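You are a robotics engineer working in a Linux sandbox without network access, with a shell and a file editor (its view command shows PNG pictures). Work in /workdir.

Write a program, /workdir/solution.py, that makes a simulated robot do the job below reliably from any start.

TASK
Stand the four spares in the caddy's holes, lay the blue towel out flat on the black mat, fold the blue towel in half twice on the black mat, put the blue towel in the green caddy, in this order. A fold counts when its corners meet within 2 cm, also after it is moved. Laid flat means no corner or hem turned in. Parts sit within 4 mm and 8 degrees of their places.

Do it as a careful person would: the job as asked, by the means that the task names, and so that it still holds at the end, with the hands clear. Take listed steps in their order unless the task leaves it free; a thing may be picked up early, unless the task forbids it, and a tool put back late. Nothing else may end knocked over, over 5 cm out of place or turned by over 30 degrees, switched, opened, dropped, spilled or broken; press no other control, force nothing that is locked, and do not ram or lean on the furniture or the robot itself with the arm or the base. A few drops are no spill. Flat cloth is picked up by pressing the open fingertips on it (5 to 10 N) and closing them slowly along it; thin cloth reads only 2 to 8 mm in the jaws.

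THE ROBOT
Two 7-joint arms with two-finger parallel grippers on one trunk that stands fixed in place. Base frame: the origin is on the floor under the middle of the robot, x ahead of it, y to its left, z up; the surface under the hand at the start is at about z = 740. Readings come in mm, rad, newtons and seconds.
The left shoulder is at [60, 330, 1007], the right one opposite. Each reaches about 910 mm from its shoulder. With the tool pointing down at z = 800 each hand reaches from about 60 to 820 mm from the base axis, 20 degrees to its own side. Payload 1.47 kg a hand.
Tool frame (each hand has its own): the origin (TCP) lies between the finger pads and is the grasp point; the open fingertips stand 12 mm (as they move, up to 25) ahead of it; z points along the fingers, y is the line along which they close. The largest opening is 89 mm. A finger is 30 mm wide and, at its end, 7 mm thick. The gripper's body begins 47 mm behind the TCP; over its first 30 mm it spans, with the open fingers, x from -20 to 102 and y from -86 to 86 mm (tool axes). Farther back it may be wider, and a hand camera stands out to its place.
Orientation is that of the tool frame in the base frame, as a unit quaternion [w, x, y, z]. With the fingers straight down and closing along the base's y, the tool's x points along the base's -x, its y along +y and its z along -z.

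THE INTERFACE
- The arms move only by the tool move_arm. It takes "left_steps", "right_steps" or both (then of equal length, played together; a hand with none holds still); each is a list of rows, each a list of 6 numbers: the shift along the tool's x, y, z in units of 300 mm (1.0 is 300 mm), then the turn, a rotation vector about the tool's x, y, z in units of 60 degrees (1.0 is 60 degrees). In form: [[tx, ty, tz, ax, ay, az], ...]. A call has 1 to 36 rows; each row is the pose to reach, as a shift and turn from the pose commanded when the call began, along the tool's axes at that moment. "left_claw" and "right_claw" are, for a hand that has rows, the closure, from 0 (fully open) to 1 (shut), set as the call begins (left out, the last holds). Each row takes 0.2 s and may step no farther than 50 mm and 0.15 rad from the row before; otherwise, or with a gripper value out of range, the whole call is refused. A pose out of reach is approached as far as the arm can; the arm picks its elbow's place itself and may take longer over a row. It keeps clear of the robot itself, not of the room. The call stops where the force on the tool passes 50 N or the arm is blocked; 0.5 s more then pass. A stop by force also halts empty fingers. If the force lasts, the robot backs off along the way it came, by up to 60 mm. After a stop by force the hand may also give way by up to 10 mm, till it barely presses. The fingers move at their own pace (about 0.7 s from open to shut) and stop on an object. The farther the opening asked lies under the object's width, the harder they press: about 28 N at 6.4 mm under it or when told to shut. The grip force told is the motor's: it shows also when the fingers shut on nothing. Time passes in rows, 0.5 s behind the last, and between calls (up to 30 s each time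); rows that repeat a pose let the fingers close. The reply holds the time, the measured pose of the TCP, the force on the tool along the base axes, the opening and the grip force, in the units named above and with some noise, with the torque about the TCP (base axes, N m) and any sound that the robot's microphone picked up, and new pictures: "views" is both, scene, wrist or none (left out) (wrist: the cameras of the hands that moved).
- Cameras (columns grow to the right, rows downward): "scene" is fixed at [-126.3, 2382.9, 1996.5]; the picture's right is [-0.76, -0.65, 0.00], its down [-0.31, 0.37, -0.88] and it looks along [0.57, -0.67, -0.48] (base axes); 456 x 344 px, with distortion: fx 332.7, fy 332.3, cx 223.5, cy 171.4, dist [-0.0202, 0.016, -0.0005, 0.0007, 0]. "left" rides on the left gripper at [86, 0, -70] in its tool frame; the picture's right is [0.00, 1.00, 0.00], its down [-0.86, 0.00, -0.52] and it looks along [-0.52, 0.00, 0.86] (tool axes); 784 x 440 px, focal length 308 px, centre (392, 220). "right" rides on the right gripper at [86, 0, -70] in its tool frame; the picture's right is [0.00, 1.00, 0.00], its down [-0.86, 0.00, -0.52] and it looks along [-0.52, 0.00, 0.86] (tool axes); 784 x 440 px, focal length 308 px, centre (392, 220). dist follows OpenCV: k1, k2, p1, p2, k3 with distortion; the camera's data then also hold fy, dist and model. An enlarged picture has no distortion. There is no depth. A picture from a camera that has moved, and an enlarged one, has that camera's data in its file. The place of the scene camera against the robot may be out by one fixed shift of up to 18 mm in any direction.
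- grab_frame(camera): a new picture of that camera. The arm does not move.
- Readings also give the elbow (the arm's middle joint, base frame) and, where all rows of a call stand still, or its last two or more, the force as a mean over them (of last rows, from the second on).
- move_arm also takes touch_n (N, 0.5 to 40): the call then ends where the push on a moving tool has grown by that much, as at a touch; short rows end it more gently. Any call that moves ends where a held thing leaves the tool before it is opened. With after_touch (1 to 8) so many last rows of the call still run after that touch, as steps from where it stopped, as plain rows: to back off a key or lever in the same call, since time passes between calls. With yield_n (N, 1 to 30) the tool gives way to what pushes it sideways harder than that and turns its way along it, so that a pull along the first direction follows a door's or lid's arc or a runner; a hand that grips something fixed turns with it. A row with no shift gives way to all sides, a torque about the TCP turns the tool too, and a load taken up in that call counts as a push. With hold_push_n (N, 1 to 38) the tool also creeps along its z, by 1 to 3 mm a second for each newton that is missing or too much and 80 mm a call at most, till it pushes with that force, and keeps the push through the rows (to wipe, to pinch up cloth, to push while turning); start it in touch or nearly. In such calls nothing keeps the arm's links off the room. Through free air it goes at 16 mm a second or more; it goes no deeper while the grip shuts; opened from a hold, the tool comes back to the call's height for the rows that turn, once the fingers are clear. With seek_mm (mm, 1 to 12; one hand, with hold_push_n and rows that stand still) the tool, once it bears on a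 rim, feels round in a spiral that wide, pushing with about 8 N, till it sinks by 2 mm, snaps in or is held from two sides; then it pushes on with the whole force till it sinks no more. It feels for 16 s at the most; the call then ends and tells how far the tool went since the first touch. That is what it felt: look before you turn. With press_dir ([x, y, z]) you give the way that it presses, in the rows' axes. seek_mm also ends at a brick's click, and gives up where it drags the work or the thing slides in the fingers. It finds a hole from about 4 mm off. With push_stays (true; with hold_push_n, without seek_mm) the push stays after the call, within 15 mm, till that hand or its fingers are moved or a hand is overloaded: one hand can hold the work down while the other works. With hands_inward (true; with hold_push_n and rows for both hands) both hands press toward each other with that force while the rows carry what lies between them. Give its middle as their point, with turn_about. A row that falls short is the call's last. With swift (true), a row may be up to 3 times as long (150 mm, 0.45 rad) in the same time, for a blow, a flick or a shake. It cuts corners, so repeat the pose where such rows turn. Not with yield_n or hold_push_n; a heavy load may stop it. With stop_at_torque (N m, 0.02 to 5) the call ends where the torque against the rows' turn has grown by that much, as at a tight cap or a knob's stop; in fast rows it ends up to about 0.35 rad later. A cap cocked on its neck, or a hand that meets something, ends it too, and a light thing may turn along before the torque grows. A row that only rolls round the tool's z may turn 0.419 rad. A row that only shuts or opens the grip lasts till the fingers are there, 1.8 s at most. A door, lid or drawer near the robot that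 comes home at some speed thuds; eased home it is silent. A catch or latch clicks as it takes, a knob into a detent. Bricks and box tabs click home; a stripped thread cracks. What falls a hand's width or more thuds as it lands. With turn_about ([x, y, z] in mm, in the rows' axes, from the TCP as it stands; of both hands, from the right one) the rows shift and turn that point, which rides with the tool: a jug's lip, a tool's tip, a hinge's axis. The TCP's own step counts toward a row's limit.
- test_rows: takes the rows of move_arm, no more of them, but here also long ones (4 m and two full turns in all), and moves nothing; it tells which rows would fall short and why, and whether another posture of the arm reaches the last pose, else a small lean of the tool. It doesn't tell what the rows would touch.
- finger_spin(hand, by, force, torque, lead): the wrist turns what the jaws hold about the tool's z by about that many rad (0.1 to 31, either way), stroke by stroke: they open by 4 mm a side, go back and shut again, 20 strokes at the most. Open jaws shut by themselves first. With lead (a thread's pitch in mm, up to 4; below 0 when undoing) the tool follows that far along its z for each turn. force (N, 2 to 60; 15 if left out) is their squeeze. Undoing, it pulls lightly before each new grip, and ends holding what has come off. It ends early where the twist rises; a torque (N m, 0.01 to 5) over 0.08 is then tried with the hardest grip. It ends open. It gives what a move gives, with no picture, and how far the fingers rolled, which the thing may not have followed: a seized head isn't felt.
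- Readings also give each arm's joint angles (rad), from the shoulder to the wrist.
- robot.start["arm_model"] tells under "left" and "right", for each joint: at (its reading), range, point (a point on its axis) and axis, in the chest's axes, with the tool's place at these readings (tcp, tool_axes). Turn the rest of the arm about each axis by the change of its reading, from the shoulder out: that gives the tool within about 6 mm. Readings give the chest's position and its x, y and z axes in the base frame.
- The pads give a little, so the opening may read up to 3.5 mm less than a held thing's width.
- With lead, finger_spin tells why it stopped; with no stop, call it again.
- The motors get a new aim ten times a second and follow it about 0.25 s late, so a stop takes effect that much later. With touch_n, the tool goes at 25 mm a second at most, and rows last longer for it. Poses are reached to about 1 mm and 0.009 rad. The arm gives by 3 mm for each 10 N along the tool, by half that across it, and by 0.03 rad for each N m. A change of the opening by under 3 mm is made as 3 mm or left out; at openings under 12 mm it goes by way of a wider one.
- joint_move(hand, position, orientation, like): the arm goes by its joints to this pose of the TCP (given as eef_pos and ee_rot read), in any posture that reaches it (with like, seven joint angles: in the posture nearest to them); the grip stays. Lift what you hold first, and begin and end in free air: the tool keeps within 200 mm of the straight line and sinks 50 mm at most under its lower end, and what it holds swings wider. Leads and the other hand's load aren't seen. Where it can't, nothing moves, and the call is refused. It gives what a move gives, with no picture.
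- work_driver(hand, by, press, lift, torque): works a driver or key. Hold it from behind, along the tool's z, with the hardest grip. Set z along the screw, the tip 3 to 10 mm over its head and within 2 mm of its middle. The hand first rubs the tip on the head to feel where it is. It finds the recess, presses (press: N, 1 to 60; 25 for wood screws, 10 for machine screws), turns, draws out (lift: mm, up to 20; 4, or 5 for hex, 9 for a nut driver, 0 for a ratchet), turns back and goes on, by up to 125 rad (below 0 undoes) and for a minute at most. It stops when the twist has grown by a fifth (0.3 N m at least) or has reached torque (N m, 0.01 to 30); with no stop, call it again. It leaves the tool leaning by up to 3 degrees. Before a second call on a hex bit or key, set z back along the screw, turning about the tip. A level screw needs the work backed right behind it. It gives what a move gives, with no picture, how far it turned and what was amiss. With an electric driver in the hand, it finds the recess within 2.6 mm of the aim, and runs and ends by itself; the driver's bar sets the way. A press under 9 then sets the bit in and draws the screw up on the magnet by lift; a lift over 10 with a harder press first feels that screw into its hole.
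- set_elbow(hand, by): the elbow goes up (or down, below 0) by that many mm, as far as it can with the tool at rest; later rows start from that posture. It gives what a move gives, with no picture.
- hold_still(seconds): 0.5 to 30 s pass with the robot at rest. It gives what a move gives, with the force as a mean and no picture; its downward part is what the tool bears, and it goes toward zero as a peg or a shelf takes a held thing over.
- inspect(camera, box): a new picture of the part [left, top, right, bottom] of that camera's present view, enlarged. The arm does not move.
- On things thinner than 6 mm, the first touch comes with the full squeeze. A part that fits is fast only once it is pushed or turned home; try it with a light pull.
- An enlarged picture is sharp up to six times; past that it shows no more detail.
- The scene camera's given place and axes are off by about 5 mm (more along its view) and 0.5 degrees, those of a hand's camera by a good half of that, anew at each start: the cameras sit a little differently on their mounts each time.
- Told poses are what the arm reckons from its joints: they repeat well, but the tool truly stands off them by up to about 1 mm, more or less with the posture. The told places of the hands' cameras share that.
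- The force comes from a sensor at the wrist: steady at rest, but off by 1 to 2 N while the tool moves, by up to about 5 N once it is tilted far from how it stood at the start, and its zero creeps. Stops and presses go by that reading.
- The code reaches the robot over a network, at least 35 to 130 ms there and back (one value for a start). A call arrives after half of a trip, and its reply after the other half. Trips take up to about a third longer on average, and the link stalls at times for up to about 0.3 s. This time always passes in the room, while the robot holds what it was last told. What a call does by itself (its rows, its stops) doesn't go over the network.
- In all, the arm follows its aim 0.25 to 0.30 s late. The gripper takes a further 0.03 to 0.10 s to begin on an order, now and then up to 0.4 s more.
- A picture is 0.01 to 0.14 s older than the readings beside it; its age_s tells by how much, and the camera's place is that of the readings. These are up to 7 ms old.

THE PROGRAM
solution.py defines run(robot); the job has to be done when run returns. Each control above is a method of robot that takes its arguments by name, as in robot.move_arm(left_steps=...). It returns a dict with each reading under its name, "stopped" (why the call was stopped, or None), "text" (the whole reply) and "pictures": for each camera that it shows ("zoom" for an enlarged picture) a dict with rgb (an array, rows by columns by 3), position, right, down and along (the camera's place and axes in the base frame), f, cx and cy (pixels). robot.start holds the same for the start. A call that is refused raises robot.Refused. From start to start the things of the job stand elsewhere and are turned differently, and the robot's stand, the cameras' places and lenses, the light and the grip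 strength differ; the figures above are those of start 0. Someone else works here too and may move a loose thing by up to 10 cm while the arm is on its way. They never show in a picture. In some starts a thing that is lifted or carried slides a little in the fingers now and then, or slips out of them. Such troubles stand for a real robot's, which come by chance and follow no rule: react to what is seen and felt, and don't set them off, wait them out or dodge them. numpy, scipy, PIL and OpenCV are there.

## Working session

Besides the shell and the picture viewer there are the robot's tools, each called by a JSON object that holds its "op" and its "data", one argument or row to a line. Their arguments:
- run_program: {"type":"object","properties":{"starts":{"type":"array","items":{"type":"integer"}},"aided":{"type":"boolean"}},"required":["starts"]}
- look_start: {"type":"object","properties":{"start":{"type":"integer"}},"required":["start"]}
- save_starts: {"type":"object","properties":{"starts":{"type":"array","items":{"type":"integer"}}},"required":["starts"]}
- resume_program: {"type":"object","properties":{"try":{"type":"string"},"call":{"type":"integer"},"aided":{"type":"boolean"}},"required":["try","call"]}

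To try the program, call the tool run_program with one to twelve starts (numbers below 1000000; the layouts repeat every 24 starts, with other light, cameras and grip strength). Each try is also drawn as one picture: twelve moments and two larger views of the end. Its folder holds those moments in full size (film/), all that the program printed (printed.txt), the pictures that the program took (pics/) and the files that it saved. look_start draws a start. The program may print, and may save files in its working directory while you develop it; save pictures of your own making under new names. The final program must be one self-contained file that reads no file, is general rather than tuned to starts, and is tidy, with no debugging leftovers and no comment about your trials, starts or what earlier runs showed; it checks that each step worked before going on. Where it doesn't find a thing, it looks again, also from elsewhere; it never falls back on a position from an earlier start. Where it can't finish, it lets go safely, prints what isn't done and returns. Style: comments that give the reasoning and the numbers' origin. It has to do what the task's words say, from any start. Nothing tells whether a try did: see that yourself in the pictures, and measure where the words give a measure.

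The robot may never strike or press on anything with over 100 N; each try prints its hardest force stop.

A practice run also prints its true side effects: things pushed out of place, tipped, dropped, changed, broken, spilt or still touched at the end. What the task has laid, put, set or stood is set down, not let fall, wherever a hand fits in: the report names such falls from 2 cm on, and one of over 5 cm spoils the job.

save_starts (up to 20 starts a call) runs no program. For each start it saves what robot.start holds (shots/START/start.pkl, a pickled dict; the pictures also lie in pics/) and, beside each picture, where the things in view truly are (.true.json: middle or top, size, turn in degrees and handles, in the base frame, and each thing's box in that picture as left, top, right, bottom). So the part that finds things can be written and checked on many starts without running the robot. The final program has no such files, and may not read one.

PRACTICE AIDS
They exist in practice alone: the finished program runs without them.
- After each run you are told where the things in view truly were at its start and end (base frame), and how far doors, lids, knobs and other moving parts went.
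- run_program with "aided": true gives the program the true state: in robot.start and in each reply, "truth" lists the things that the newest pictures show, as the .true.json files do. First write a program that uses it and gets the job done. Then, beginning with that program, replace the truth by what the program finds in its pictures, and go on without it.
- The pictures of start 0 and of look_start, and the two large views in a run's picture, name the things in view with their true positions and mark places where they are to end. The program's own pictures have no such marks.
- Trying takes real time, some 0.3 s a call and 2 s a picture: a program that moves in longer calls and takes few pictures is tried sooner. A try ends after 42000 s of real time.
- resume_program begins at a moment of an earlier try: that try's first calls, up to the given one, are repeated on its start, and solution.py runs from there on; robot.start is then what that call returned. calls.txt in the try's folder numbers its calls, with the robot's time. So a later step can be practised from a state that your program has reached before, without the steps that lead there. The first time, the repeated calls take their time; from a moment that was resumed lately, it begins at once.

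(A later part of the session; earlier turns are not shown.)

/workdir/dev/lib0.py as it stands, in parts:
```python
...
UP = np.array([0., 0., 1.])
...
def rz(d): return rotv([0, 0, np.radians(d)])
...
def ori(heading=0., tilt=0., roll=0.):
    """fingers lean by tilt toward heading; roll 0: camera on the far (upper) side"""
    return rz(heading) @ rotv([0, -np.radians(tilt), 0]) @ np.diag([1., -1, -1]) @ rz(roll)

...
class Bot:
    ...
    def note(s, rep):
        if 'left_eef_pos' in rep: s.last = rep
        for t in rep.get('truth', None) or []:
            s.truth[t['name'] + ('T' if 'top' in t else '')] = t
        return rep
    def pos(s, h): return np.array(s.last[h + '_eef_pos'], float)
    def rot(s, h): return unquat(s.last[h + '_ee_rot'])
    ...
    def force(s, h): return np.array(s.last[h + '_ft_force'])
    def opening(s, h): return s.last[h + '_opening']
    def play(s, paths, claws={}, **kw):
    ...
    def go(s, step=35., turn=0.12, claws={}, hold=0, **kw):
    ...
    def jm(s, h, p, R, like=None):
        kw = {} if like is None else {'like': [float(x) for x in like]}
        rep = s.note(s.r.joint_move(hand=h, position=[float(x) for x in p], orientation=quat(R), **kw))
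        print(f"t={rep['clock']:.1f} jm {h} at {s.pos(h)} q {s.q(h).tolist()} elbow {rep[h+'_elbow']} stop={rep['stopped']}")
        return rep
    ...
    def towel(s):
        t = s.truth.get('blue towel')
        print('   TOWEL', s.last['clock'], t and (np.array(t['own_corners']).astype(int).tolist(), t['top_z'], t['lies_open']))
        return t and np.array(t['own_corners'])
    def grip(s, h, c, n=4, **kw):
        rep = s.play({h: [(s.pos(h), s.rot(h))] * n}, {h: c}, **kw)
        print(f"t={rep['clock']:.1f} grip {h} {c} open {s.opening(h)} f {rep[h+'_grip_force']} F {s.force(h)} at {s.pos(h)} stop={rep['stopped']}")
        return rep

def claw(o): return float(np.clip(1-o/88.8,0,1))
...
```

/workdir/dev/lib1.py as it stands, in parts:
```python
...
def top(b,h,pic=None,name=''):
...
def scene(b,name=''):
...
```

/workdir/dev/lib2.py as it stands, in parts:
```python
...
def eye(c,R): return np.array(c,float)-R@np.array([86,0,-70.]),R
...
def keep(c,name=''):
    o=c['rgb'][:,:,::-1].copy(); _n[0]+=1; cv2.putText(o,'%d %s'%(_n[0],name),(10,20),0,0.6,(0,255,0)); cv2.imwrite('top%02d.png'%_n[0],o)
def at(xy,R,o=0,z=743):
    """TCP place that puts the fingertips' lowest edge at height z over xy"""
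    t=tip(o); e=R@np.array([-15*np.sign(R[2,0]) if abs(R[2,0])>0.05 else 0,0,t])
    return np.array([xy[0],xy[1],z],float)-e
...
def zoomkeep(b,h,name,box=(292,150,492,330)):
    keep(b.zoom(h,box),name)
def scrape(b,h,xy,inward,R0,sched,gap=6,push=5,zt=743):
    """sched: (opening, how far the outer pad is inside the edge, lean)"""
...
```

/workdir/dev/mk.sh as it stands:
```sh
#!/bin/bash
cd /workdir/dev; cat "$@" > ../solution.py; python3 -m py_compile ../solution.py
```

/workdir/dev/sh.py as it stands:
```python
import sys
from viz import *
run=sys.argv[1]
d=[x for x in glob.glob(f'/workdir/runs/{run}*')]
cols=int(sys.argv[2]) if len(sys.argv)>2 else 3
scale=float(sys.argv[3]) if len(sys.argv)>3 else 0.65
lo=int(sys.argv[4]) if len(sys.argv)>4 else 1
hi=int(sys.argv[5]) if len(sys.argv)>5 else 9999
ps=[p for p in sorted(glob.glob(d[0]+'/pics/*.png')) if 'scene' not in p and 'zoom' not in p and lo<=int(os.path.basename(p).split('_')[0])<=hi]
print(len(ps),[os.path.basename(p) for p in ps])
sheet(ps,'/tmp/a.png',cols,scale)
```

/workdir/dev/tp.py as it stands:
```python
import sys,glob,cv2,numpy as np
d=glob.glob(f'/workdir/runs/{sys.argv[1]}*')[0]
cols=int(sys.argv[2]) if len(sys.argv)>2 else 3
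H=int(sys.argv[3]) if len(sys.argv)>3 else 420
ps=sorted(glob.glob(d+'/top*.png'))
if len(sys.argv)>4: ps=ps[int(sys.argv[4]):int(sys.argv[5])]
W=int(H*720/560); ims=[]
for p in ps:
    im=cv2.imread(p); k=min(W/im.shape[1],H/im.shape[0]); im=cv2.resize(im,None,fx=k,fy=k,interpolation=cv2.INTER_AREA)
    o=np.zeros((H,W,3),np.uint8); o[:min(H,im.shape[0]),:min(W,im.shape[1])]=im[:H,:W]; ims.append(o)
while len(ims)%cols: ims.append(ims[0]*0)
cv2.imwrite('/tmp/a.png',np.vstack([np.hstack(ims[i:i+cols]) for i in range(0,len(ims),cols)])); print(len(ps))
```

View /tmp/a.png

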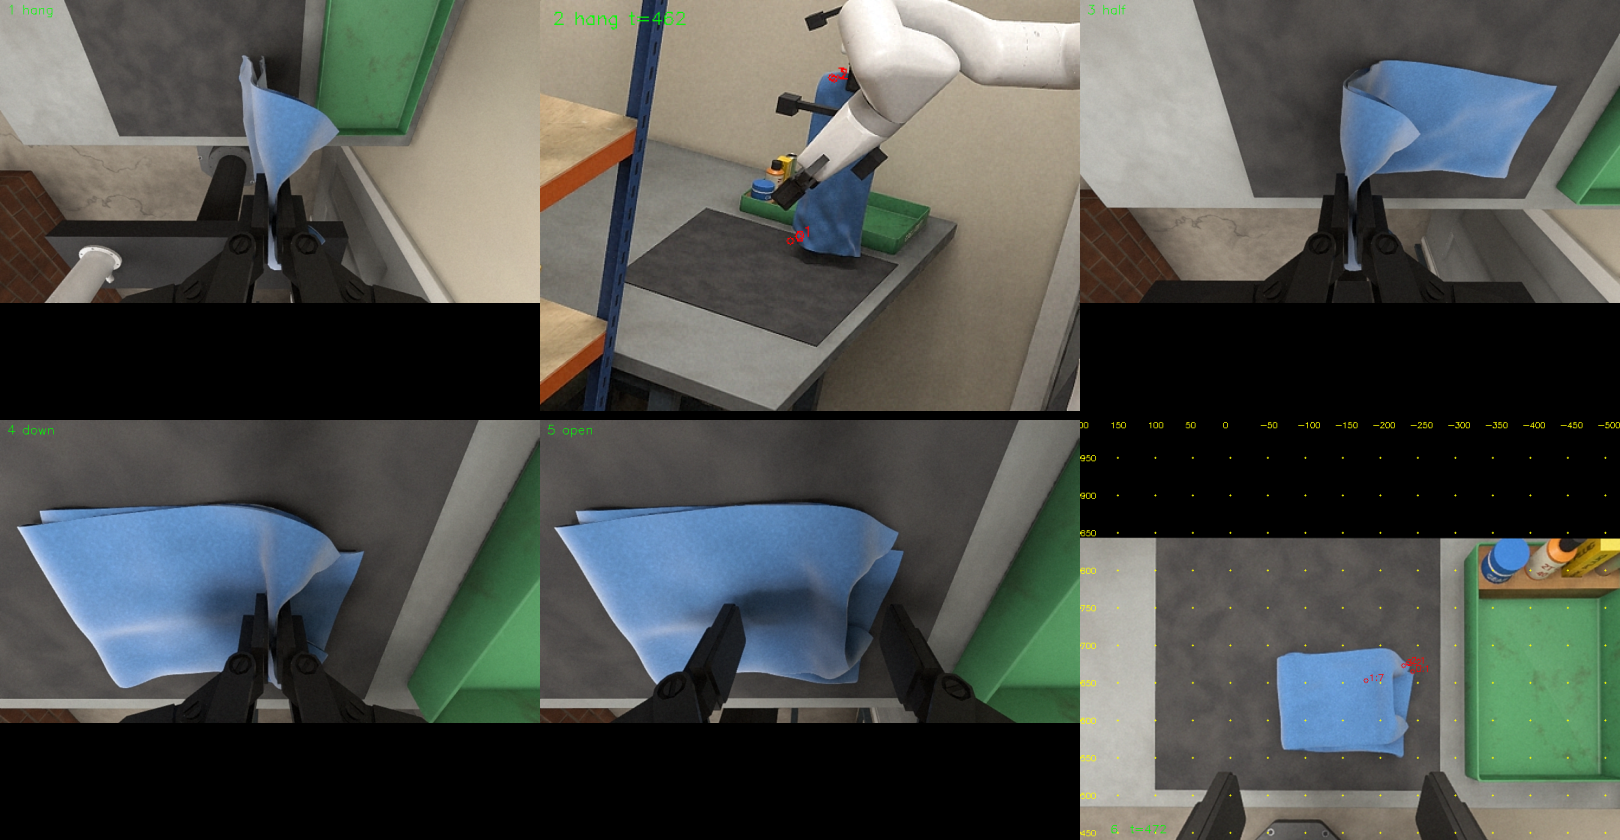

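```bash
cd /workdir/dev; cat > e31.py <<'E'
def run(robot):
    b=Bot(robot); t0=time.time()
    b.go(left=((450,380,1120),ori(0,31)))
    R=ori(0,0); o=60
    p=at((650,-87),R,o,747)
    b.go(right=[(p+[0,0,60],R),(p+[0,0,8],R)],claws={'right':claw(o)})
    for oo in (60,60,52,44,36,28,20,12,0):
        r=b.play({'right':[(b.pos('right'),R)]*2},{'right':claw(oo)},hold_push_n=28)
        print('  t=%.1f'%r['clock'],b.opening('right'),r['right_grip_force'],b.pos('right'),b.force('right').tolist(),r['stopped'])
    zoomkeep(b,'right','shut')
    r=b.go(right=((650,-87,850),R),hold=2,views='wrist'); keep(r['pictures']['right'],'up'); print(b.opening('right')); b.towel()
    scene(b,'up')
    print('real',time.time()-t0)
E
./mk.sh lib0.py lib1.py lib2.py e31.py
```

```text
(no output)
```

{"op": "resume_program", "data": {
  "try": "026_start0",
  "call": 204,
  "aided": true
}}

```text
start 0: the program ran to its end; ended at 461 s after 14 calls; force stops 0; side effects: shop towel is still touched; picture: runs/039_start0/film.png
truly, at the start (base frame, mm): grease pot middle [671.0, -43.0, 770.0], turned -97.0 degrees; oil phial middle [623.0, -106.0, 785.0], turned -69.0 degrees; plug carton middle [727.0, -104.0, 780.0], turned -80.0 degrees; tube spanner middle [583.0, -192.0, 778.0], turned -89.0 degrees; blue towel middle [727.0, 218.0, 759.0], its own corners [[699.0, 221.0, 741.0], [672.0, 152.0, 765.0], [665.0, 182.0, 772.0], [830.0, 277.0, 741.0]], 23% lying open; black mat top [690.0, -85.0, 743.0], turned -90.0 degrees; green caddy top [648.0, -405.0, 744.0], turned -90.0 degrees; green caddy middle [675.0, -405.0, 757.0], turned -90.0 degrees
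truly, at the end (base frame, mm): grease pot middle [793.0, -340.0, 771.0], turned -102.0 degrees; oil phial middle [793.0, -391.0, 786.0], turned -77.0 degrees; blue towel middle [661.0, -83.0, 759.0], its own corners [[700.0, 98.0, 748.0], [711.0, 41.0, 744.0], [725.0, -218.0, 748.0], [710.0, -258.0, 744.0]], 41% lying open; black mat top [690.0, -85.0, 743.0], turned -90.0 degrees; green caddy top [647.0, -406.0, 744.0], turned -90.0 degrees; green caddy middle [674.0, -405.0, 757.0], turned -90.0 degrees
  t=450.4 60.1 0.2 [649.7 -87.2 765.3] [-1.7, -0.7, 2.9] None
  t=451.5 62.0 5.6 [651.2 -85.5 764.6] [-7.7, -2.9, 18.8] None
  t=452.5 54.0 8.4 [653.2 -84.8 766. ] [-9.6, -4.0, 27.6] None
  t=453.4 46.0 9.1 [655.  -85.2 767.4] [-9.0, -4.6, 29.8] None
  t=454.6 36.0 8.3 [656.8 -85.8 768.7] [-5.3, -4.0, 28.1] None
  t=456.1 28.9 3.1 [657.2 -84.5 768.9] [-3.1, -2.3, 27.6] None
  t=457.1 20.8 3.8 [657.7 -85.4 769.3] [-2.1, -2.9, 27.6] None
  t=458.1 13.3 6.7 [657.7 -82.7 769.3] [-2.6, -1.1, 28.7] None
  t=459.5 10.8 25.3 [657.7 -82.7 769.3] [-0.8, 0.0, 28.1] None
t=461.2 right at [643.6 -90.5 826.5] err [ -6.4  -3.5 -23.5] 1.7deg open 10.4 F [-0.2  0.1 -0.4] q [0.24, 0.73, 0.2, 1.42, -0.15, 1.04, 0.48] stop=None
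10.4
   TOWEL 461.2 ([[700, 98, 748], [711, 41, 744], [725, -218, 748], [710, -258, 744]], 817.0, 0.41)
   TOWEL 461.2 ([[700, 98, 748], [711, 41, 744], [725, -218, 748], [710, -258, 744]], 817.0, 0.41)
real 41.712059020996094
```

```bash
cd /workdir/dev; python3 tp.py 039 3 420
```

```text
3
```

View /tmp/a.png

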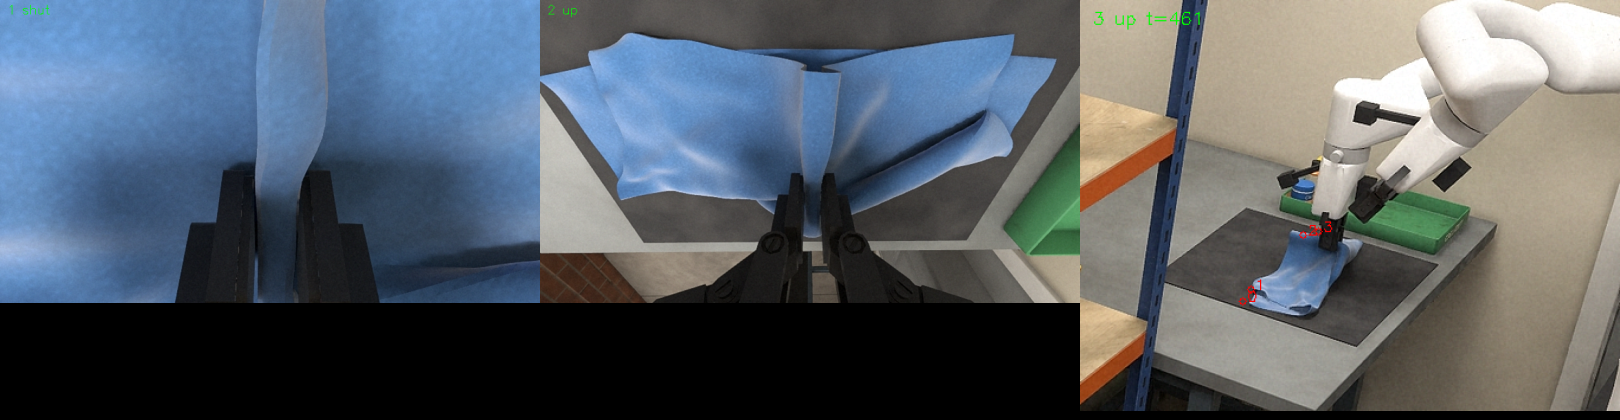

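```bash
cd /workdir/dev; cat > e32.py <<'E'
def run(robot):
    b=Bot(robot); t0=time.time()
    R=ori(0,0)
    scrape(b,'right',(626,-67),(0,-1),R,[(86,-6,6),(64,8,6),(44,20,6),(0,40,8)])
    r=b.go(right=((626,-125,830),R),hold=1,views='wrist'); keep(r['pictures']['right'],'up'); print(b.opening('right')); b.towel()
    r=b.go(right=((626,-190,930),R),hold=2,views='wrist'); keep(r['pictures']['right'],'up'); print(b.opening('right')); b.towel()
    R2=ori(0,15,-90)
    r=b.go(right=[((650,-250,950),ori(0,5,-45)),((735,-405,945),R2),((735,-405,905),R2)],hold=2,views='wrist'); keep(r['pictures']['right'],'over'); b.towel()
    r=b.go(right=[((705,-405,880),R2),((650,-405,840),R2),((600,-405,782),ori(0,5,-90))],step=20,hold=1,views='wrist'); keep(r['pictures']['right'],'in'); b.towel()
    b.grip('right',claw(60),n=1)
    r=b.go(right=[(b.pos('right')+[0,0,70],None),((540,-330,1000),ori(0,31))],views='wrist')
    top(b,'right',r['pictures']['right'])
    print('real',time.time()-t0)
E
./mk.sh lib0.py lib1.py lib2.py e32.py
```

```text
(no output)
```

{"op": "resume_program", "data": {
  "try": "037_start0",
  "call": 224,
  "aided": true
}}

```text
start 0: the program ran to its end; ended at 509 s after 32 calls; force stops 0; side effects: none; picture: runs/040_start0/film.png
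truly, at the start (base frame, mm): grease pot middle [671.0, -43.0, 770.0], turned -97.0 degrees; oil phial middle [623.0, -106.0, 785.0], turned -69.0 degrees; plug carton middle [727.0, -104.0, 780.0], turned -80.0 degrees; tube spanner middle [583.0, -192.0, 778.0], turned -89.0 degrees; blue towel middle [727.0, 218.0, 759.0], its own corners [[699.0, 221.0, 741.0], [672.0, 152.0, 765.0], [665.0, 182.0, 772.0], [830.0, 277.0, 741.0]], 23% lying open; black mat top [690.0, -85.0, 743.0], turned -90.0 degrees; green caddy top [648.0, -405.0, 744.0], turned -90.0 degrees; green caddy middle [675.0, -405.0, 757.0], turned -90.0 degrees
truly, at the end (base frame, mm): grease pot middle [793.0, -340.0, 771.0], turned -102.0 degrees; oil phial middle [793.0, -391.0, 786.0], turned -77.0 degrees; plug carton middle [794.0, -434.0, 781.0], turned -90.0 degrees; tube spanner middle [794.0, -473.0, 779.0], turned -108.0 degrees; blue towel middle [628.0, -405.0, 757.0], its own corners [[697.0, -349.0, 745.0], [645.0, -383.0, 752.0], [704.0, -334.0, 746.0], [693.0, -335.0, 745.0]], 21% lying open; black mat top [690.0, -85.0, 743.0], turned -90.0 degrees; green caddy top [647.0, -406.0, 744.0], turned -90.0 degrees; green caddy middle [674.0, -405.0, 757.0], turned -90.0 degrees
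[ 0.  -0.1 -1. ]
t=475.6 right at [ 626.5 -103.8  761.6] err [ 0.5 -1.4  6.3] 0.4deg open 86.5 F [-0.2  0.1  0. ] q [0.3, 0.76, 0.13, 1.55, -0.24, 0.9, 0.55] stop=stopped in row 3 (right hand): the force on the tool changed by as much as was asked; the 
[ 0.6  1.7 -0.8] [-1.   1.   3.6]
  t=478.4 63.6 [ 0.6  1.1 -0.1] [-0.3, 2.8, 4.8] None
   TOWEL 478.4 ([[667, -239, 747], [654, -181, 750], [682, -231, 744], [678, -226, 744]], 776.0, 0.25)
  t=479.8 42.8 [ 0.2 -0.3 -0.2] [-0.8, 2.6, 5.2] None
   TOWEL 479.8 ([[669, -235, 747], [653, -179, 749], [685, -227, 745], [681, -222, 744]], 777.0, 0.23)
  t=480.6 16.4 [ 0.4 -2.4  0.6] [-2.1, 0.9, 8.1] None
   TOWEL 480.6 ([[672, -225, 744], [653, -180, 749], [689, -214, 747], [684, -212, 744]], 785.0, 0.2)
6.8
   TOWEL 481.9 ([[678, -207, 744], [656, -169, 752], [693, -201, 744], [689, -193, 744]], 844.0, 0.15)
6.8
   TOWEL 483.7 ([[684, -199, 805], [657, -192, 834], [704, -213, 818], [700, -201, 814]], 948.0, 0.07)
  elbow [223.9, -305.2, 1254.0] -> [223.9, -305.2, 1254.0] 0.9 s
  elbow [251.1, -383.2, 1229.2] -> [251.1, -383.2, 1229.2] 0.9 s
  elbow [260.1, -387.0, 1220.0] -> [260.1, -387.0, 1220.0] 1.0 s
   TOWEL 492.6 ([[749, -346, 783], [744, -373, 812], [758, -326, 796], [751, -330, 791]], 923.0, 0.08)
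  elbow [260.9, -386.9, 1218.9] -> [260.9, -386.9, 1218.9] 0.9 s
  elbow [243.0, -387.1, 1235.1] -> [243.0, -387.1, 1235.1] 0.9 s
  elbow [230.8, -386.9, 1244.0] -> [230.8, -386.9, 1244.0] 0.9 s
  elbow [219.8, -386.0, 1251.9] -> [219.8, -386.0, 1251.9] 0.8 s
  elbow [223.9, -386.9, 1249.1] -> [223.9, -386.9, 1249.1] 0.9 s
  elbow [230.9, -389.0, 1243.0] -> [230.9, -389.0, 1243.0] 0.8 s
   TOWEL 503.5 ([[697, -349, 745], [645, -383, 751], [702, -333, 746], [693, -335, 745]], 800.0, 0.18)
  elbow [232.0, -388.9, 1242.9] -> [232.0, -388.9, 1242.9] 0.9 s
t=505.6 grip right 0.32432432432432434 open 60.5 f 0.1 F [-0.1  0.  -0.5] at [ 600.2 -404.4  782.1] stop=None
   TOWEL 509.4 ([[697, -349, 745], [645, -383, 752], [704, -334, 746], [693, -335, 745]], 793.0, 0.21)
  outline [[710, -469], [715, -448], [703, -415], [702, -336], [593, -341], [559, -355], [559, -383], [574, -393], [579, -422], [560, -449], [562, -472], [591, -478]] side 137
real 248.07850098609924
```

```bash
cd /workdir/dev; python3 tp.py 040 3 420
```

```text
8
```

View /tmp/a.png

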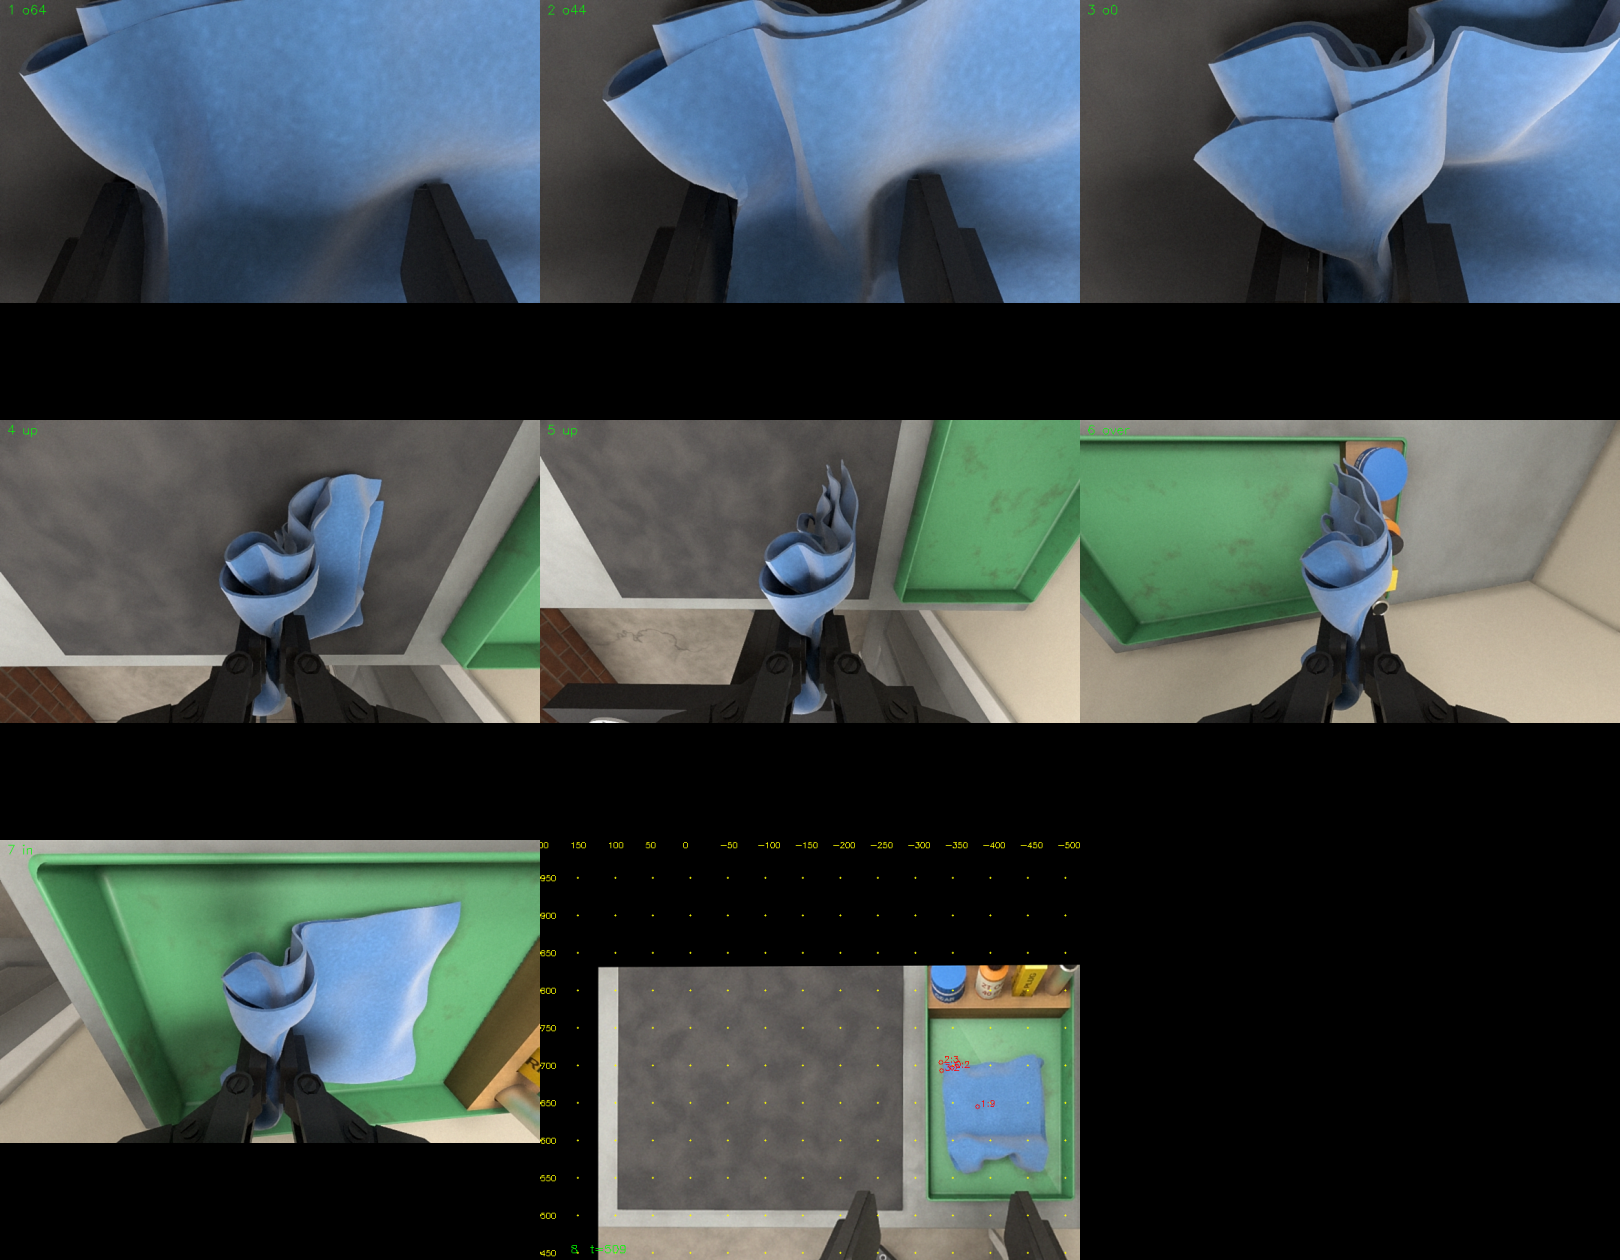

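```bash
cd /workdir/dev; for r in 019 022 023 024; do echo == $r; grep TOWEL ../runs/${r}_start0/printed.txt | cut -c1-140; done; python3 tp.py 022 3 420; cp /tmp/a.png /tmp/b.png; python3 tp.py 023 3 420;  python3 -c "
import cv2,numpy as np
a=cv2.imread('/tmp/a.png');b=cv2.imread('/tmp/b.png');cv2.imwrite('/tmp/a.png',np.vstack([b,a]))"; cat e19.py
```

```text
== 019
   TOWEL 288.5 ([[686, -110, 1384], [703, -174, 1165], [651, -126, 954], [685, -146, 1039]], 1384.0, 0.1)
   TOWEL 298.5 ([[754, 214, 1012], [731, 87, 856], [730, -191, 1030], [754, -39, 842]], 1041.0, 0.16)
   TOWEL 306.1 ([[533, 211, 771], [660, 95, 744], [464, -160, 733], [678, -27, 744]], 771.0, 0.57)
== 022
   TOWEL 322.4 ([[751, 41, 1124], [810, 63, 905], [781, -249, 893], [766, -195, 1134]], 1134.0, 0.2)
   TOWEL 322.4 ([[751, 41, 1123], [804, 71, 904], [785, -248, 893], [766, -195, 1134]], 1134.0, 0.2)
   TOWEL 327.0 ([[750, 68, 1123], [776, 73, 898], [761, -264, 891], [766, -222, 1135]], 1135.0, 0.13)
   TOWEL 336.1 ([[556, 72, 772], [776, 78, 744], [796, -265, 744], [546, -254, 760]], 772.0, 0.96)
== 023
   TOWEL 341.5 ([[556, 72, 772], [776, 78, 744], [796, -265, 744], [546, -254, 760]], 772.0, 0.96)
   TOWEL 343.5 ([[556, 72, 772], [776, 78, 744], [796, -265, 744], [546, -254, 760]], 772.0, 0.96)
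   TOWEL 346.1 ([[556, 72, 772], [776, 78, 744], [796, -265, 744], [546, -254, 760]], 772.0, 0.96)
   TOWEL 366.7 ([[556, 72, 772], [776, 78, 744], [796, -265, 744], [546, -254, 760]], 772.0, 0.96)
   TOWEL 377.8 ([[556, 72, 772], [776, 78, 744], [796, -265, 744], [542, -256, 750]], 772.0, 0.96)
   TOWEL 388.2 ([[542, 96, 748], [776, 78, 744], [796, -265, 744], [542, -256, 750]], 753.0, 0.98)
== 024
   TOWEL 402.1 ([[542, 96, 748], [776, 78, 744], [796, -265, 744], [542, -256, 750]], 753.0, 0.98)
   TOWEL 409.2 ([[542, 96, 748], [776, 78, 744], [796, -265, 744], [542, -256, 750]], 753.0, 0.98)
   TOWEL 412.8 ([[542, 96, 748], [776, 78, 744], [796, -265, 744], [542, -256, 750]], 753.0, 0.98)
3
5
def run(robot):
    b=Bot(robot); t0=time.time()
    b.jm('left',(520,200,1050),ori(0,31),[0.3,-0.2,0,2.2,-0.3,0.5,0.6])
    R=ori(-20,22); u=unit([1,1,0]); a=at([781,68],R)
    b.go(left=[(a+[0,0,50],R),(a+[0,0,8],R)],claws={'left':1})
    b.go(left=(a-[0,0,6],R),step=5,touch_n=2)
    p=b.pos('left')
    b.go(left=(p-u*28,R),step=4,hold_push_n=2,press_dir=list(map(float,R.T@-UP))); print(b.pos('left'),b.force('left'))
    b.go(left=(b.pos('left')+[0,0,50],R)); look(b,'left',(776,78),'c1 dragged')
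    a=at([740,30],R,z=746.5); e=at([810,100],R,z=746.5)
    b.go(left=(a+[0,0,40],R),claws={'left':1}); b.go(left=(a,R),hold=1); b.go(left=[(e,R),(e+[0,0,50],R)],step=12); look(b,'left',(776,78),'c1 stroked')
    r=b.go(left=((520,230,1050),ori(0,31)),right=((550,-80,1070),ori(0,31)),views='wrist')
    top(b,'right',r['pictures']['right'])
    print('real',time.time()-t0)
```

View /tmp/a.png

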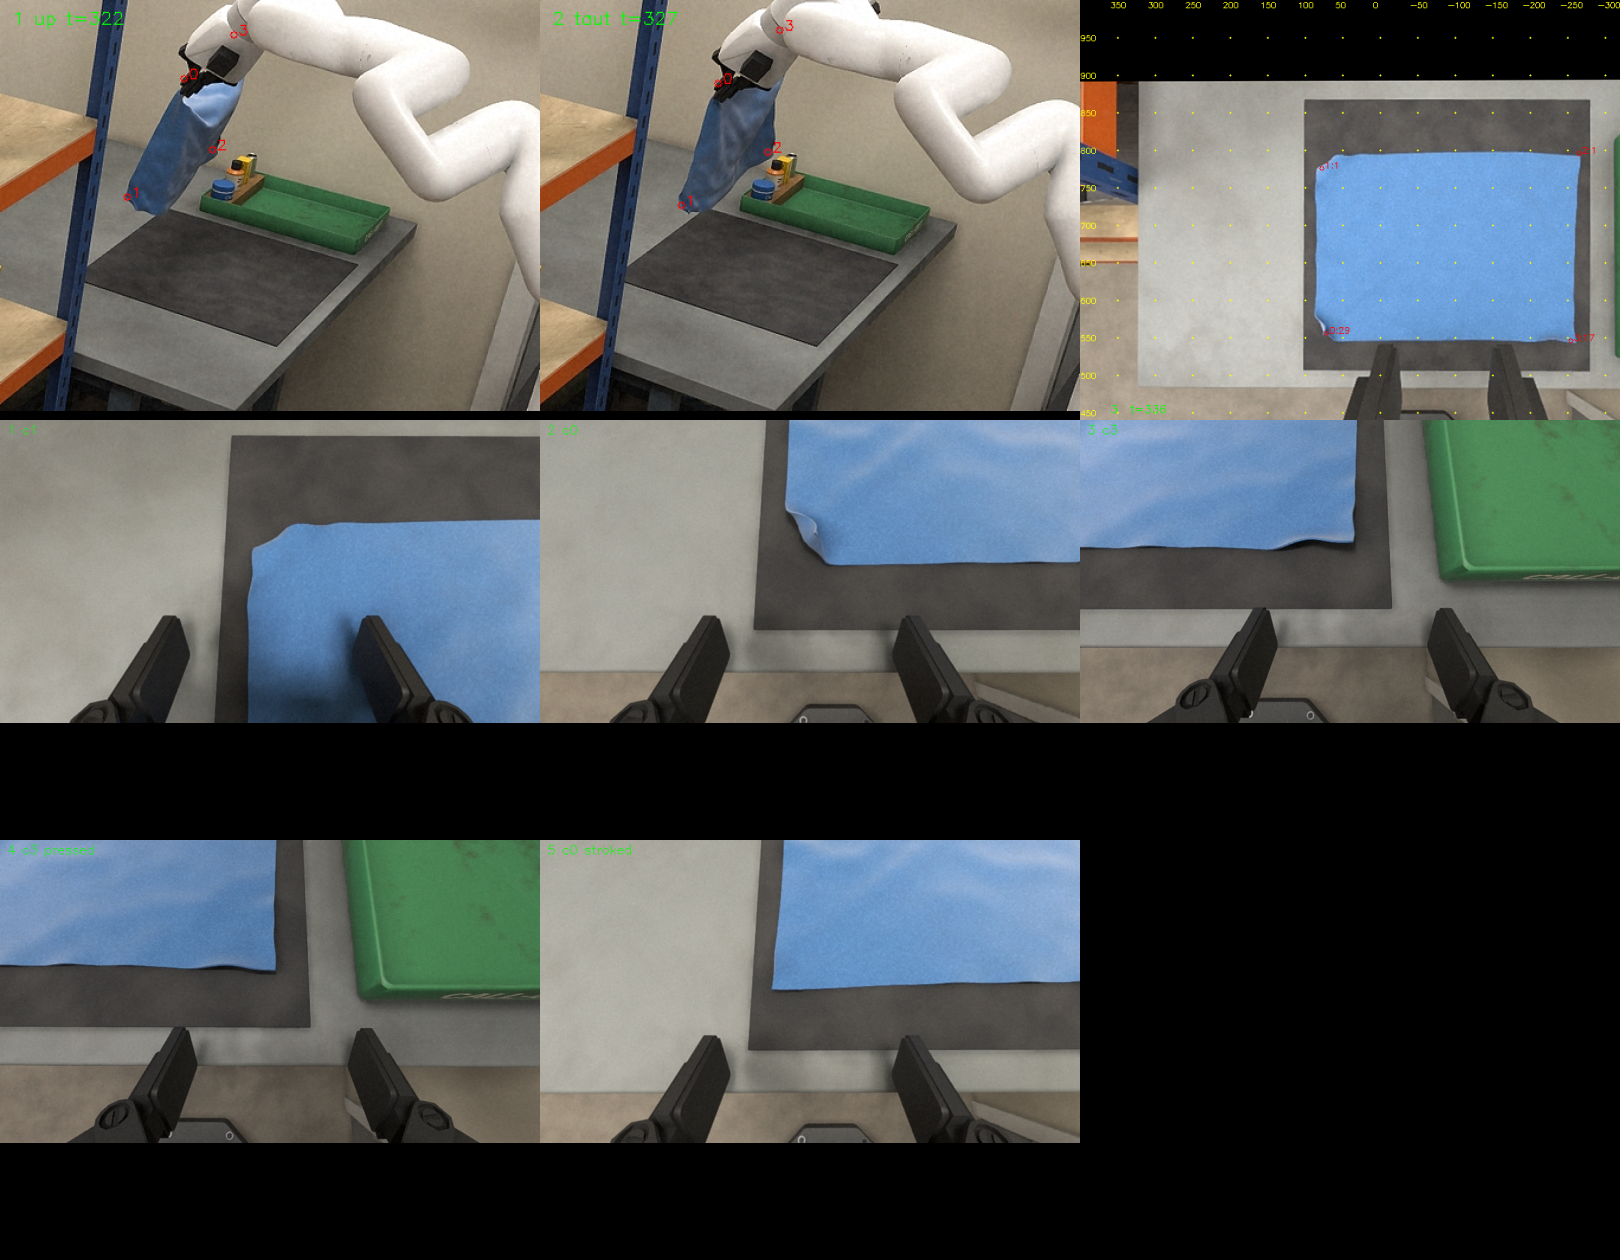

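```bash
cd /workdir/dev; cat k4.py; cat viz.py; python3 k4.py 2>&1 | tail -12; python3 sh.py 007 3 0.68
```

```text
from viz import *
from lib0 import *
from scipy.optimize import least_squares
from scipy.ndimage import map_coordinates
def edge_pts(c,a,b,z,w=8,n=30):
    # strongest edge across the projected segment
    g=cv2.GaussianBlur(c['rgb'].astype(np.float32).mean(2),(0,0),0.8)
    P=np.linspace(np.r_[a,z],np.r_[b,z],n+2)[1:-1]; uv=proj(c,P); d=unit(uv[-1]-uv[0]); nr=np.array([-d[1],d[0]])
    out=[]
    t=np.arange(-w,w+.01,.25)
    for p in uv:
        if not(w+2<p[0]<782-w and w+2<p[1]<438-w): continue
        s=map_coordinates(g,(p[None]+t[:,None]*nr).T[::-1],order=3); gr=np.abs(np.gradient(s)); i=gr.argmax()
        if gr[i]>1.5: out.append(p+t[i]*nr+0.5)
    return np.array(out).reshape(-1,2)
d='../runs/004_start0/pics/'
cs=[load(d+n+'.png') for n in ['004_right','007_right','009_right','011_right']]+[load('../shots/0/pics/000_right.png')]
C=[(505,-280),(875,-280),(875,110),(505,110)]
obs=[(c,k,edge_pts(c,C[k],C[(k+1)%4],743)) for c in cs for k in range(4)]
def corr(c,x):
    B=np.array([c['right'],c['down'],c['along']]).T; B2=B@rotv(np.radians(x[3:]))
    return dict(c,position=c['position']+B@x[:3],right=B2[:,0],down=B2[:,1],along=B2[:,2])
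def res(x):
    r=[]
    for c,k,e in obs:
        if len(e)==0: continue
        P=onz(corr(c,x),e,743); ax=1 if k%2==0 else 0
        r.append(P[:,ax]-C[k][ax])
    return np.concatenate(r)
s=least_squares(res,np.zeros(6),loss='cauchy',f_scale=0.5); print(s.x.round(2).tolist(),np.median(np.abs(s.fun)))
for c in cs[:4]:
    c=corr(c,s.x); rgb=c['rgb'].astype(int)
    for z in (772,):
        im=ortho(c,z,760,830,-505,-305,6,10)
    cv2.imwrite('/tmp/h%d.png'%len(glob.glob('/tmp/h?.png')),im)
cv2.imwrite('/tmp/a.png',np.vstack([cv2.imread(f'/tmp/h{i}.png') for i in range(4)]))
import cv2,numpy as np,json,glob,os
def load(p):
    d=json.load(open(p.replace('.png','.json')))
    d={k:(np.array(v,float) if isinstance(v,list) else v) for k,v in d.items()}
    d['rgb']=cv2.imread(p)[:,:,::-1].copy()
    return d
def proj(c,P):
    d=np.asarray(P,float)-c['position']; z=d@c['along']
    return np.stack([c['cx']+c['f']*(d@c['right'])/z, c['cy']+c['f']*(d@c['down'])/z],-1)
def ray(c,uv):
    uv=np.asarray(uv,float)
    return c['along']+((uv[...,0]-c['cx'])/c['f'])[...,None]*c['right']+((uv[...,1]-c['cy'])/c['f'])[...,None]*c['down']
def onz(c,uv,z):
    r=ray(c,uv); return c['position']+r*((z-c['position'][2])/r[...,2])[...,None]
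def ortho(c,z,x0,x1,y0,y1,s=1.0,grid=50):
    # top = far x, left = +y
    xs=np.arange(x1,x0,-1/s); ys=np.arange(y1,y0,-1/s)
    X,Y=np.meshgrid(xs,ys,indexing='ij')
    uv=proj(c,np.stack([X,Y,np.full_like(X,z)],-1)).astype(np.float32)
    im=cv2.remap(c['rgb'],uv[...,0],uv[...,1],cv2.INTER_CUBIC)[:,:,::-1].copy()
    if grid:
        for x in range(int(np.ceil(x0/grid)*grid),int(x1)+1,grid):
            r=int((x1-x)*s); cv2.line(im,(0,r),(8,r),(0,255,255)); cv2.putText(im,str(x),(10,r+4),0,0.4,(0,255,255))
            for y in range(int(np.ceil(y0/grid)*grid),int(y1)+1,grid):
                cv2.circle(im,(int((y1-y)*s),r),1,(0,0,255),-1)
        for y in range(int(np.ceil(y0/grid)*grid),int(y1)+1,grid):
            q=int((y1-y)*s); cv2.putText(im,str(y),(q-12,12),0,0.4,(0,255,255))
    return im
def sheet(paths,out,cols=3,scale=0.6,label=True):
    ims=[]
    for p in paths:
        im=cv2.imread(p) if isinstance(p,str) else p
        W,H=int(784*scale),int(440*scale)
        k=min(W/im.shape[1],H/im.shape[0]); im=cv2.resize(im,None,fx=k,fy=k,interpolation=cv2.INTER_AREA)
        o=np.zeros((H,W,3),np.uint8); o[:min(H,im.shape[0]),:min(W,im.shape[1])]=im[:H,:W]
        if label and isinstance(p,str): cv2.putText(o,os.path.basename(p)[:-4],(3,12),0,0.45,(0,255,255))
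        ims.append(o)
    while len(ims)%cols: ims.append(np.zeros_like(ims[0]))
    cv2.imwrite(out,np.vstack([np.hstack(ims[i:i+cols]) for i in range(0,len(ims),cols)]))
[-2.12, 0.68, -7.01, 0.16, -0.21, -0.07] 0.35175294730342443
12 ['057_right.png', '066_right.png', '072_left.png', '072_right.png', '073_left.png', '074_left.png', '076_left.png', '078_right.png', '081_right.png', '083_right.png', '085_right.png', '086_left.png']
```

View /tmp/a.png

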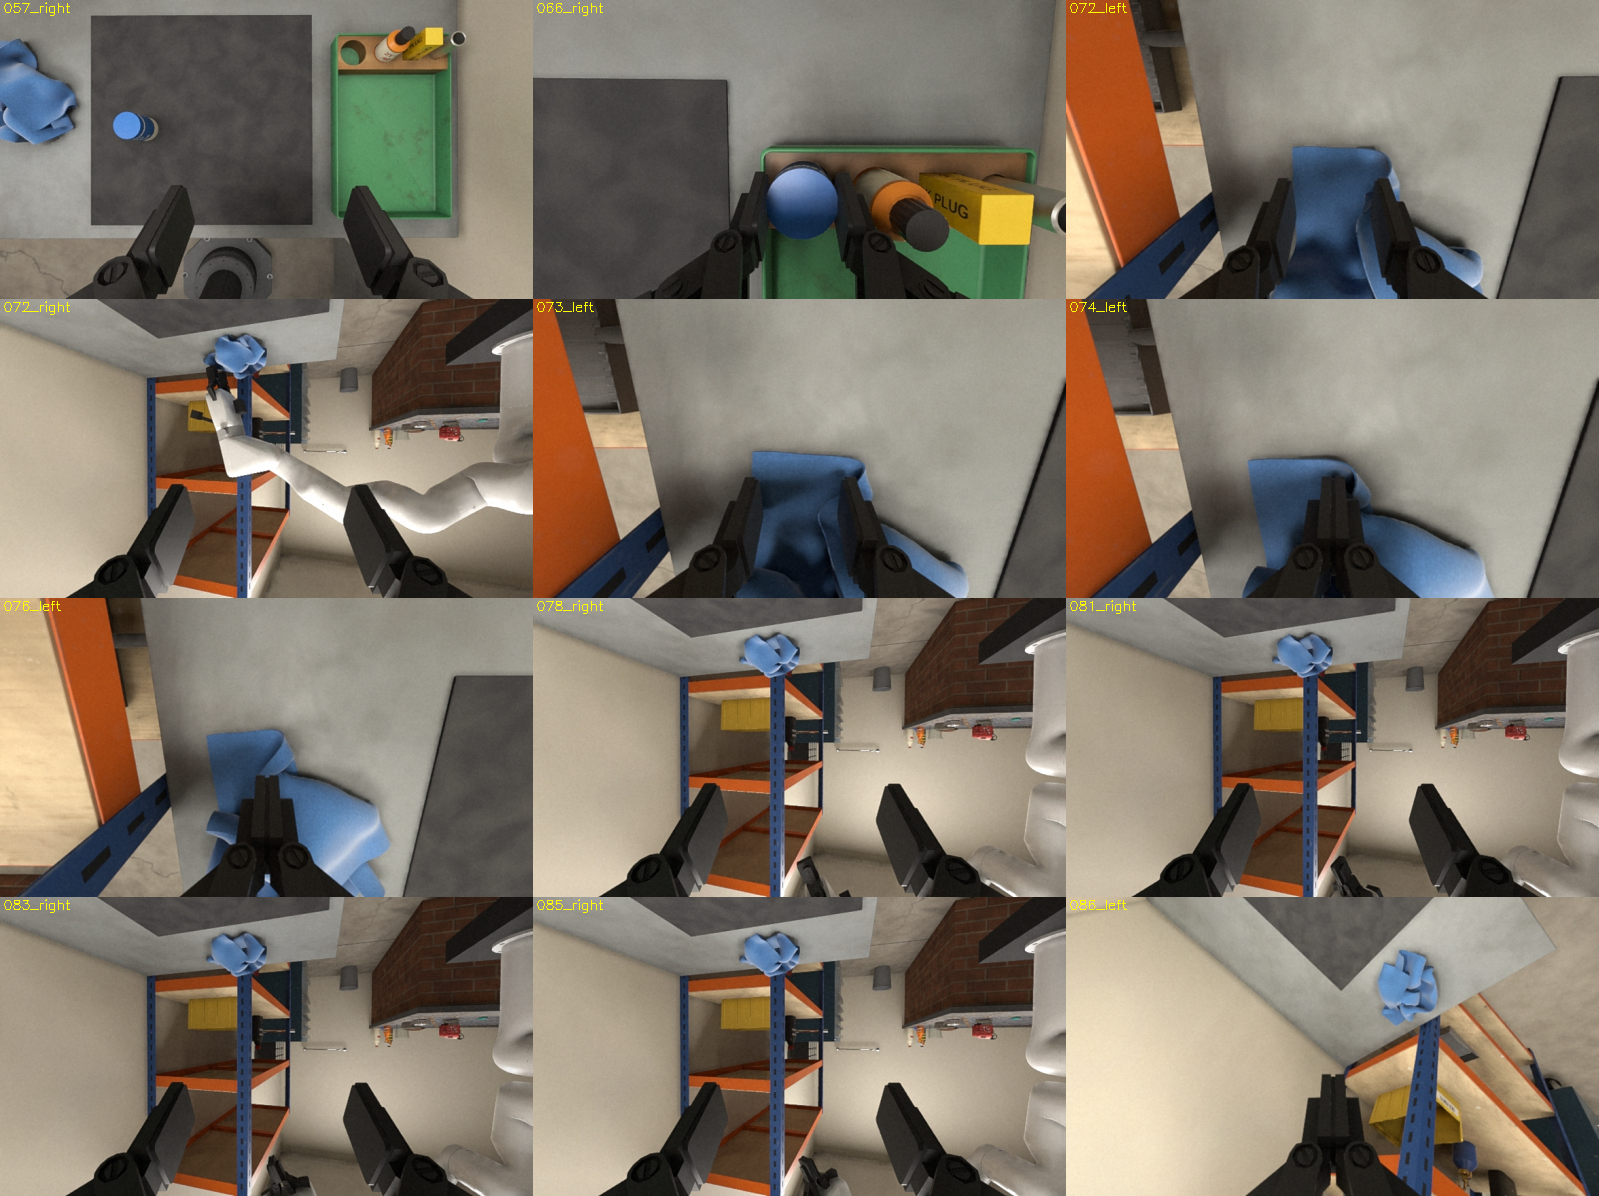

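```bash
cd /workdir/dev; cat > e33.py <<'E'
import pickle
LOG=[]
def log(b,tag,r,h='right'):
    LOG.append(dict(tag=tag,pic=r['pictures'][h],truth=r.get('truth'),pos=b.pos(h),rot=b.rot(h),opening=b.opening(h),clock=r['clock']))
def spares(b):
    HOLE={'grease pot':(794.5,-341),'oil phial':(794.5,-391),'plug carton':(794.5,-433.5),'tube spanner':(794.5,-473.5)}
    for name,w,zc,hp,hh in [('tube spanner',22,803,0,-20),('grease pot',40,791,10,0),('plug carton',24,808,10,0),('oil phial',32,803,10,0)]:
        for k in range(3):
            t=b.truth[name]; c=np.array([*t['centre'][:2],zc],float)
            if name=='plug carton': hp=(t['yaw']+45)%90-45
            R=ori(hp,25); p=c-14*R[:,2]
            r=b.go(right=(np.r_[p[:2]-25*rz(hp)[:2,0],875],R),claws={'right':claw(w+16)},views='wrist'); log(b,'pre '+name,r)
            d=np.linalg.norm(np.array(b.truth[name]['centre'][:2])-c[:2])
            if d<2: break
            print(name,'moved',d,r['clock'])
        r=b.go(right=[(p+[0,0,45],R),(p,R)],step=20,hold=1,views='wrist'); log(b,'at '+name,r)
        d=np.linalg.norm(np.array(b.truth[name]['centre'][:2])-c[:2])
        if d>2: print(name,'moved late',d); return
        b.grip('right',claw(w-3),n=2)
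        off=b.rot('right').T@(c-b.pos('right')); off[1]=0
        R2=ori(hh,25); c2=np.array([*HOLE[name],zc+29+6.]); p2=c2-R2@off
        r=b.go(right=[(p+[0,0,95],R),(p2+[-55,10,55],R2)],views='wrist'); log(b,'carry '+name,r)
        print(name,'in hand',b.opening('right'),np.array(b.truth[name]['centre'])-(b.pos('right')+b.rot('right')@off)+[0,0,zc-t['centre'][2]],{k:v for k,v in b.truth[name].items() if k in('tilt','lean','axis')})
        if b.opening('right')<w-4 or r['stopped']: print('LOST',r['text'][:300]); return
        r=b.go(right=[(p2+[0,0,20],R2),(p2,R2)],hold=1,views='wrist'); log(b,'hover '+name,r)
        r=b.go(right=(p2-[0,0,33],R2),step=4,touch_n=3)
        if r['stopped'] and b.pos('right')[2]>p2[2]-25:
            r=b.play({'right':[(b.pos('right'),b.rot('right'))]*4},hold_push_n=6,seek_mm=4,press_dir=list(map(float,b.rot('right').T@-UP)))
            print('SEEK',str(r['stopped'])[:200],b.pos('right')-p2,r['clock'])
        b.grip('right',claw(w+6),n=2)
        b.go(right=(p2+[0,0,40],R2))
        r=b.go(right=eye((680,-250,1050),ori(0,31)),claws={'right':0},views='wrist'); log(b,'after '+name,r)
def run(robot):
    b=Bot(robot); t0=time.time()
    log(b,'start',robot.start); log(b,'startL',robot.start,'left')
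    b.jm('left',*eye((600,200,1170),ori(0,31)),[0.3,-0.2,0,2.2,-0.3,0.5,0.6])
    b.jm('right',*eye((610,-200,1170),ori(0,31)),[0.0,-0.2,0.2,2.2,-0.2,0.5,0.4])
    log(b,'over',b.note(robot.grab_frame(camera='right'))); log(b,'overL',b.note(robot.grab_frame(camera='left')),'left')
    b.go(left=((450,330,1120),ori(0,31)))
    r=b.go(right=eye((780,-405,975),ori(0,31)),views='wrist'); log(b,'holes',r)
    try: spares(b)
    finally: pickle.dump(LOG,open('log.pkl','wb'))
    print('real',time.time()-t0)
E
sed -i "s/print(f\"t={rep\['clock'\]:.1f} grip/s.verbose and print(f\"t={rep['clock']:.1f} grip/; s/print(f\"t={rep\['clock'\]:.1f} jm/(s.verbose or rep['stopped']) and print(f\"t={rep['clock']:.1f} jm/" lib0.py
./mk.sh lib0.py lib1.py lib2.py e33.py
```

```text
(no output)
```

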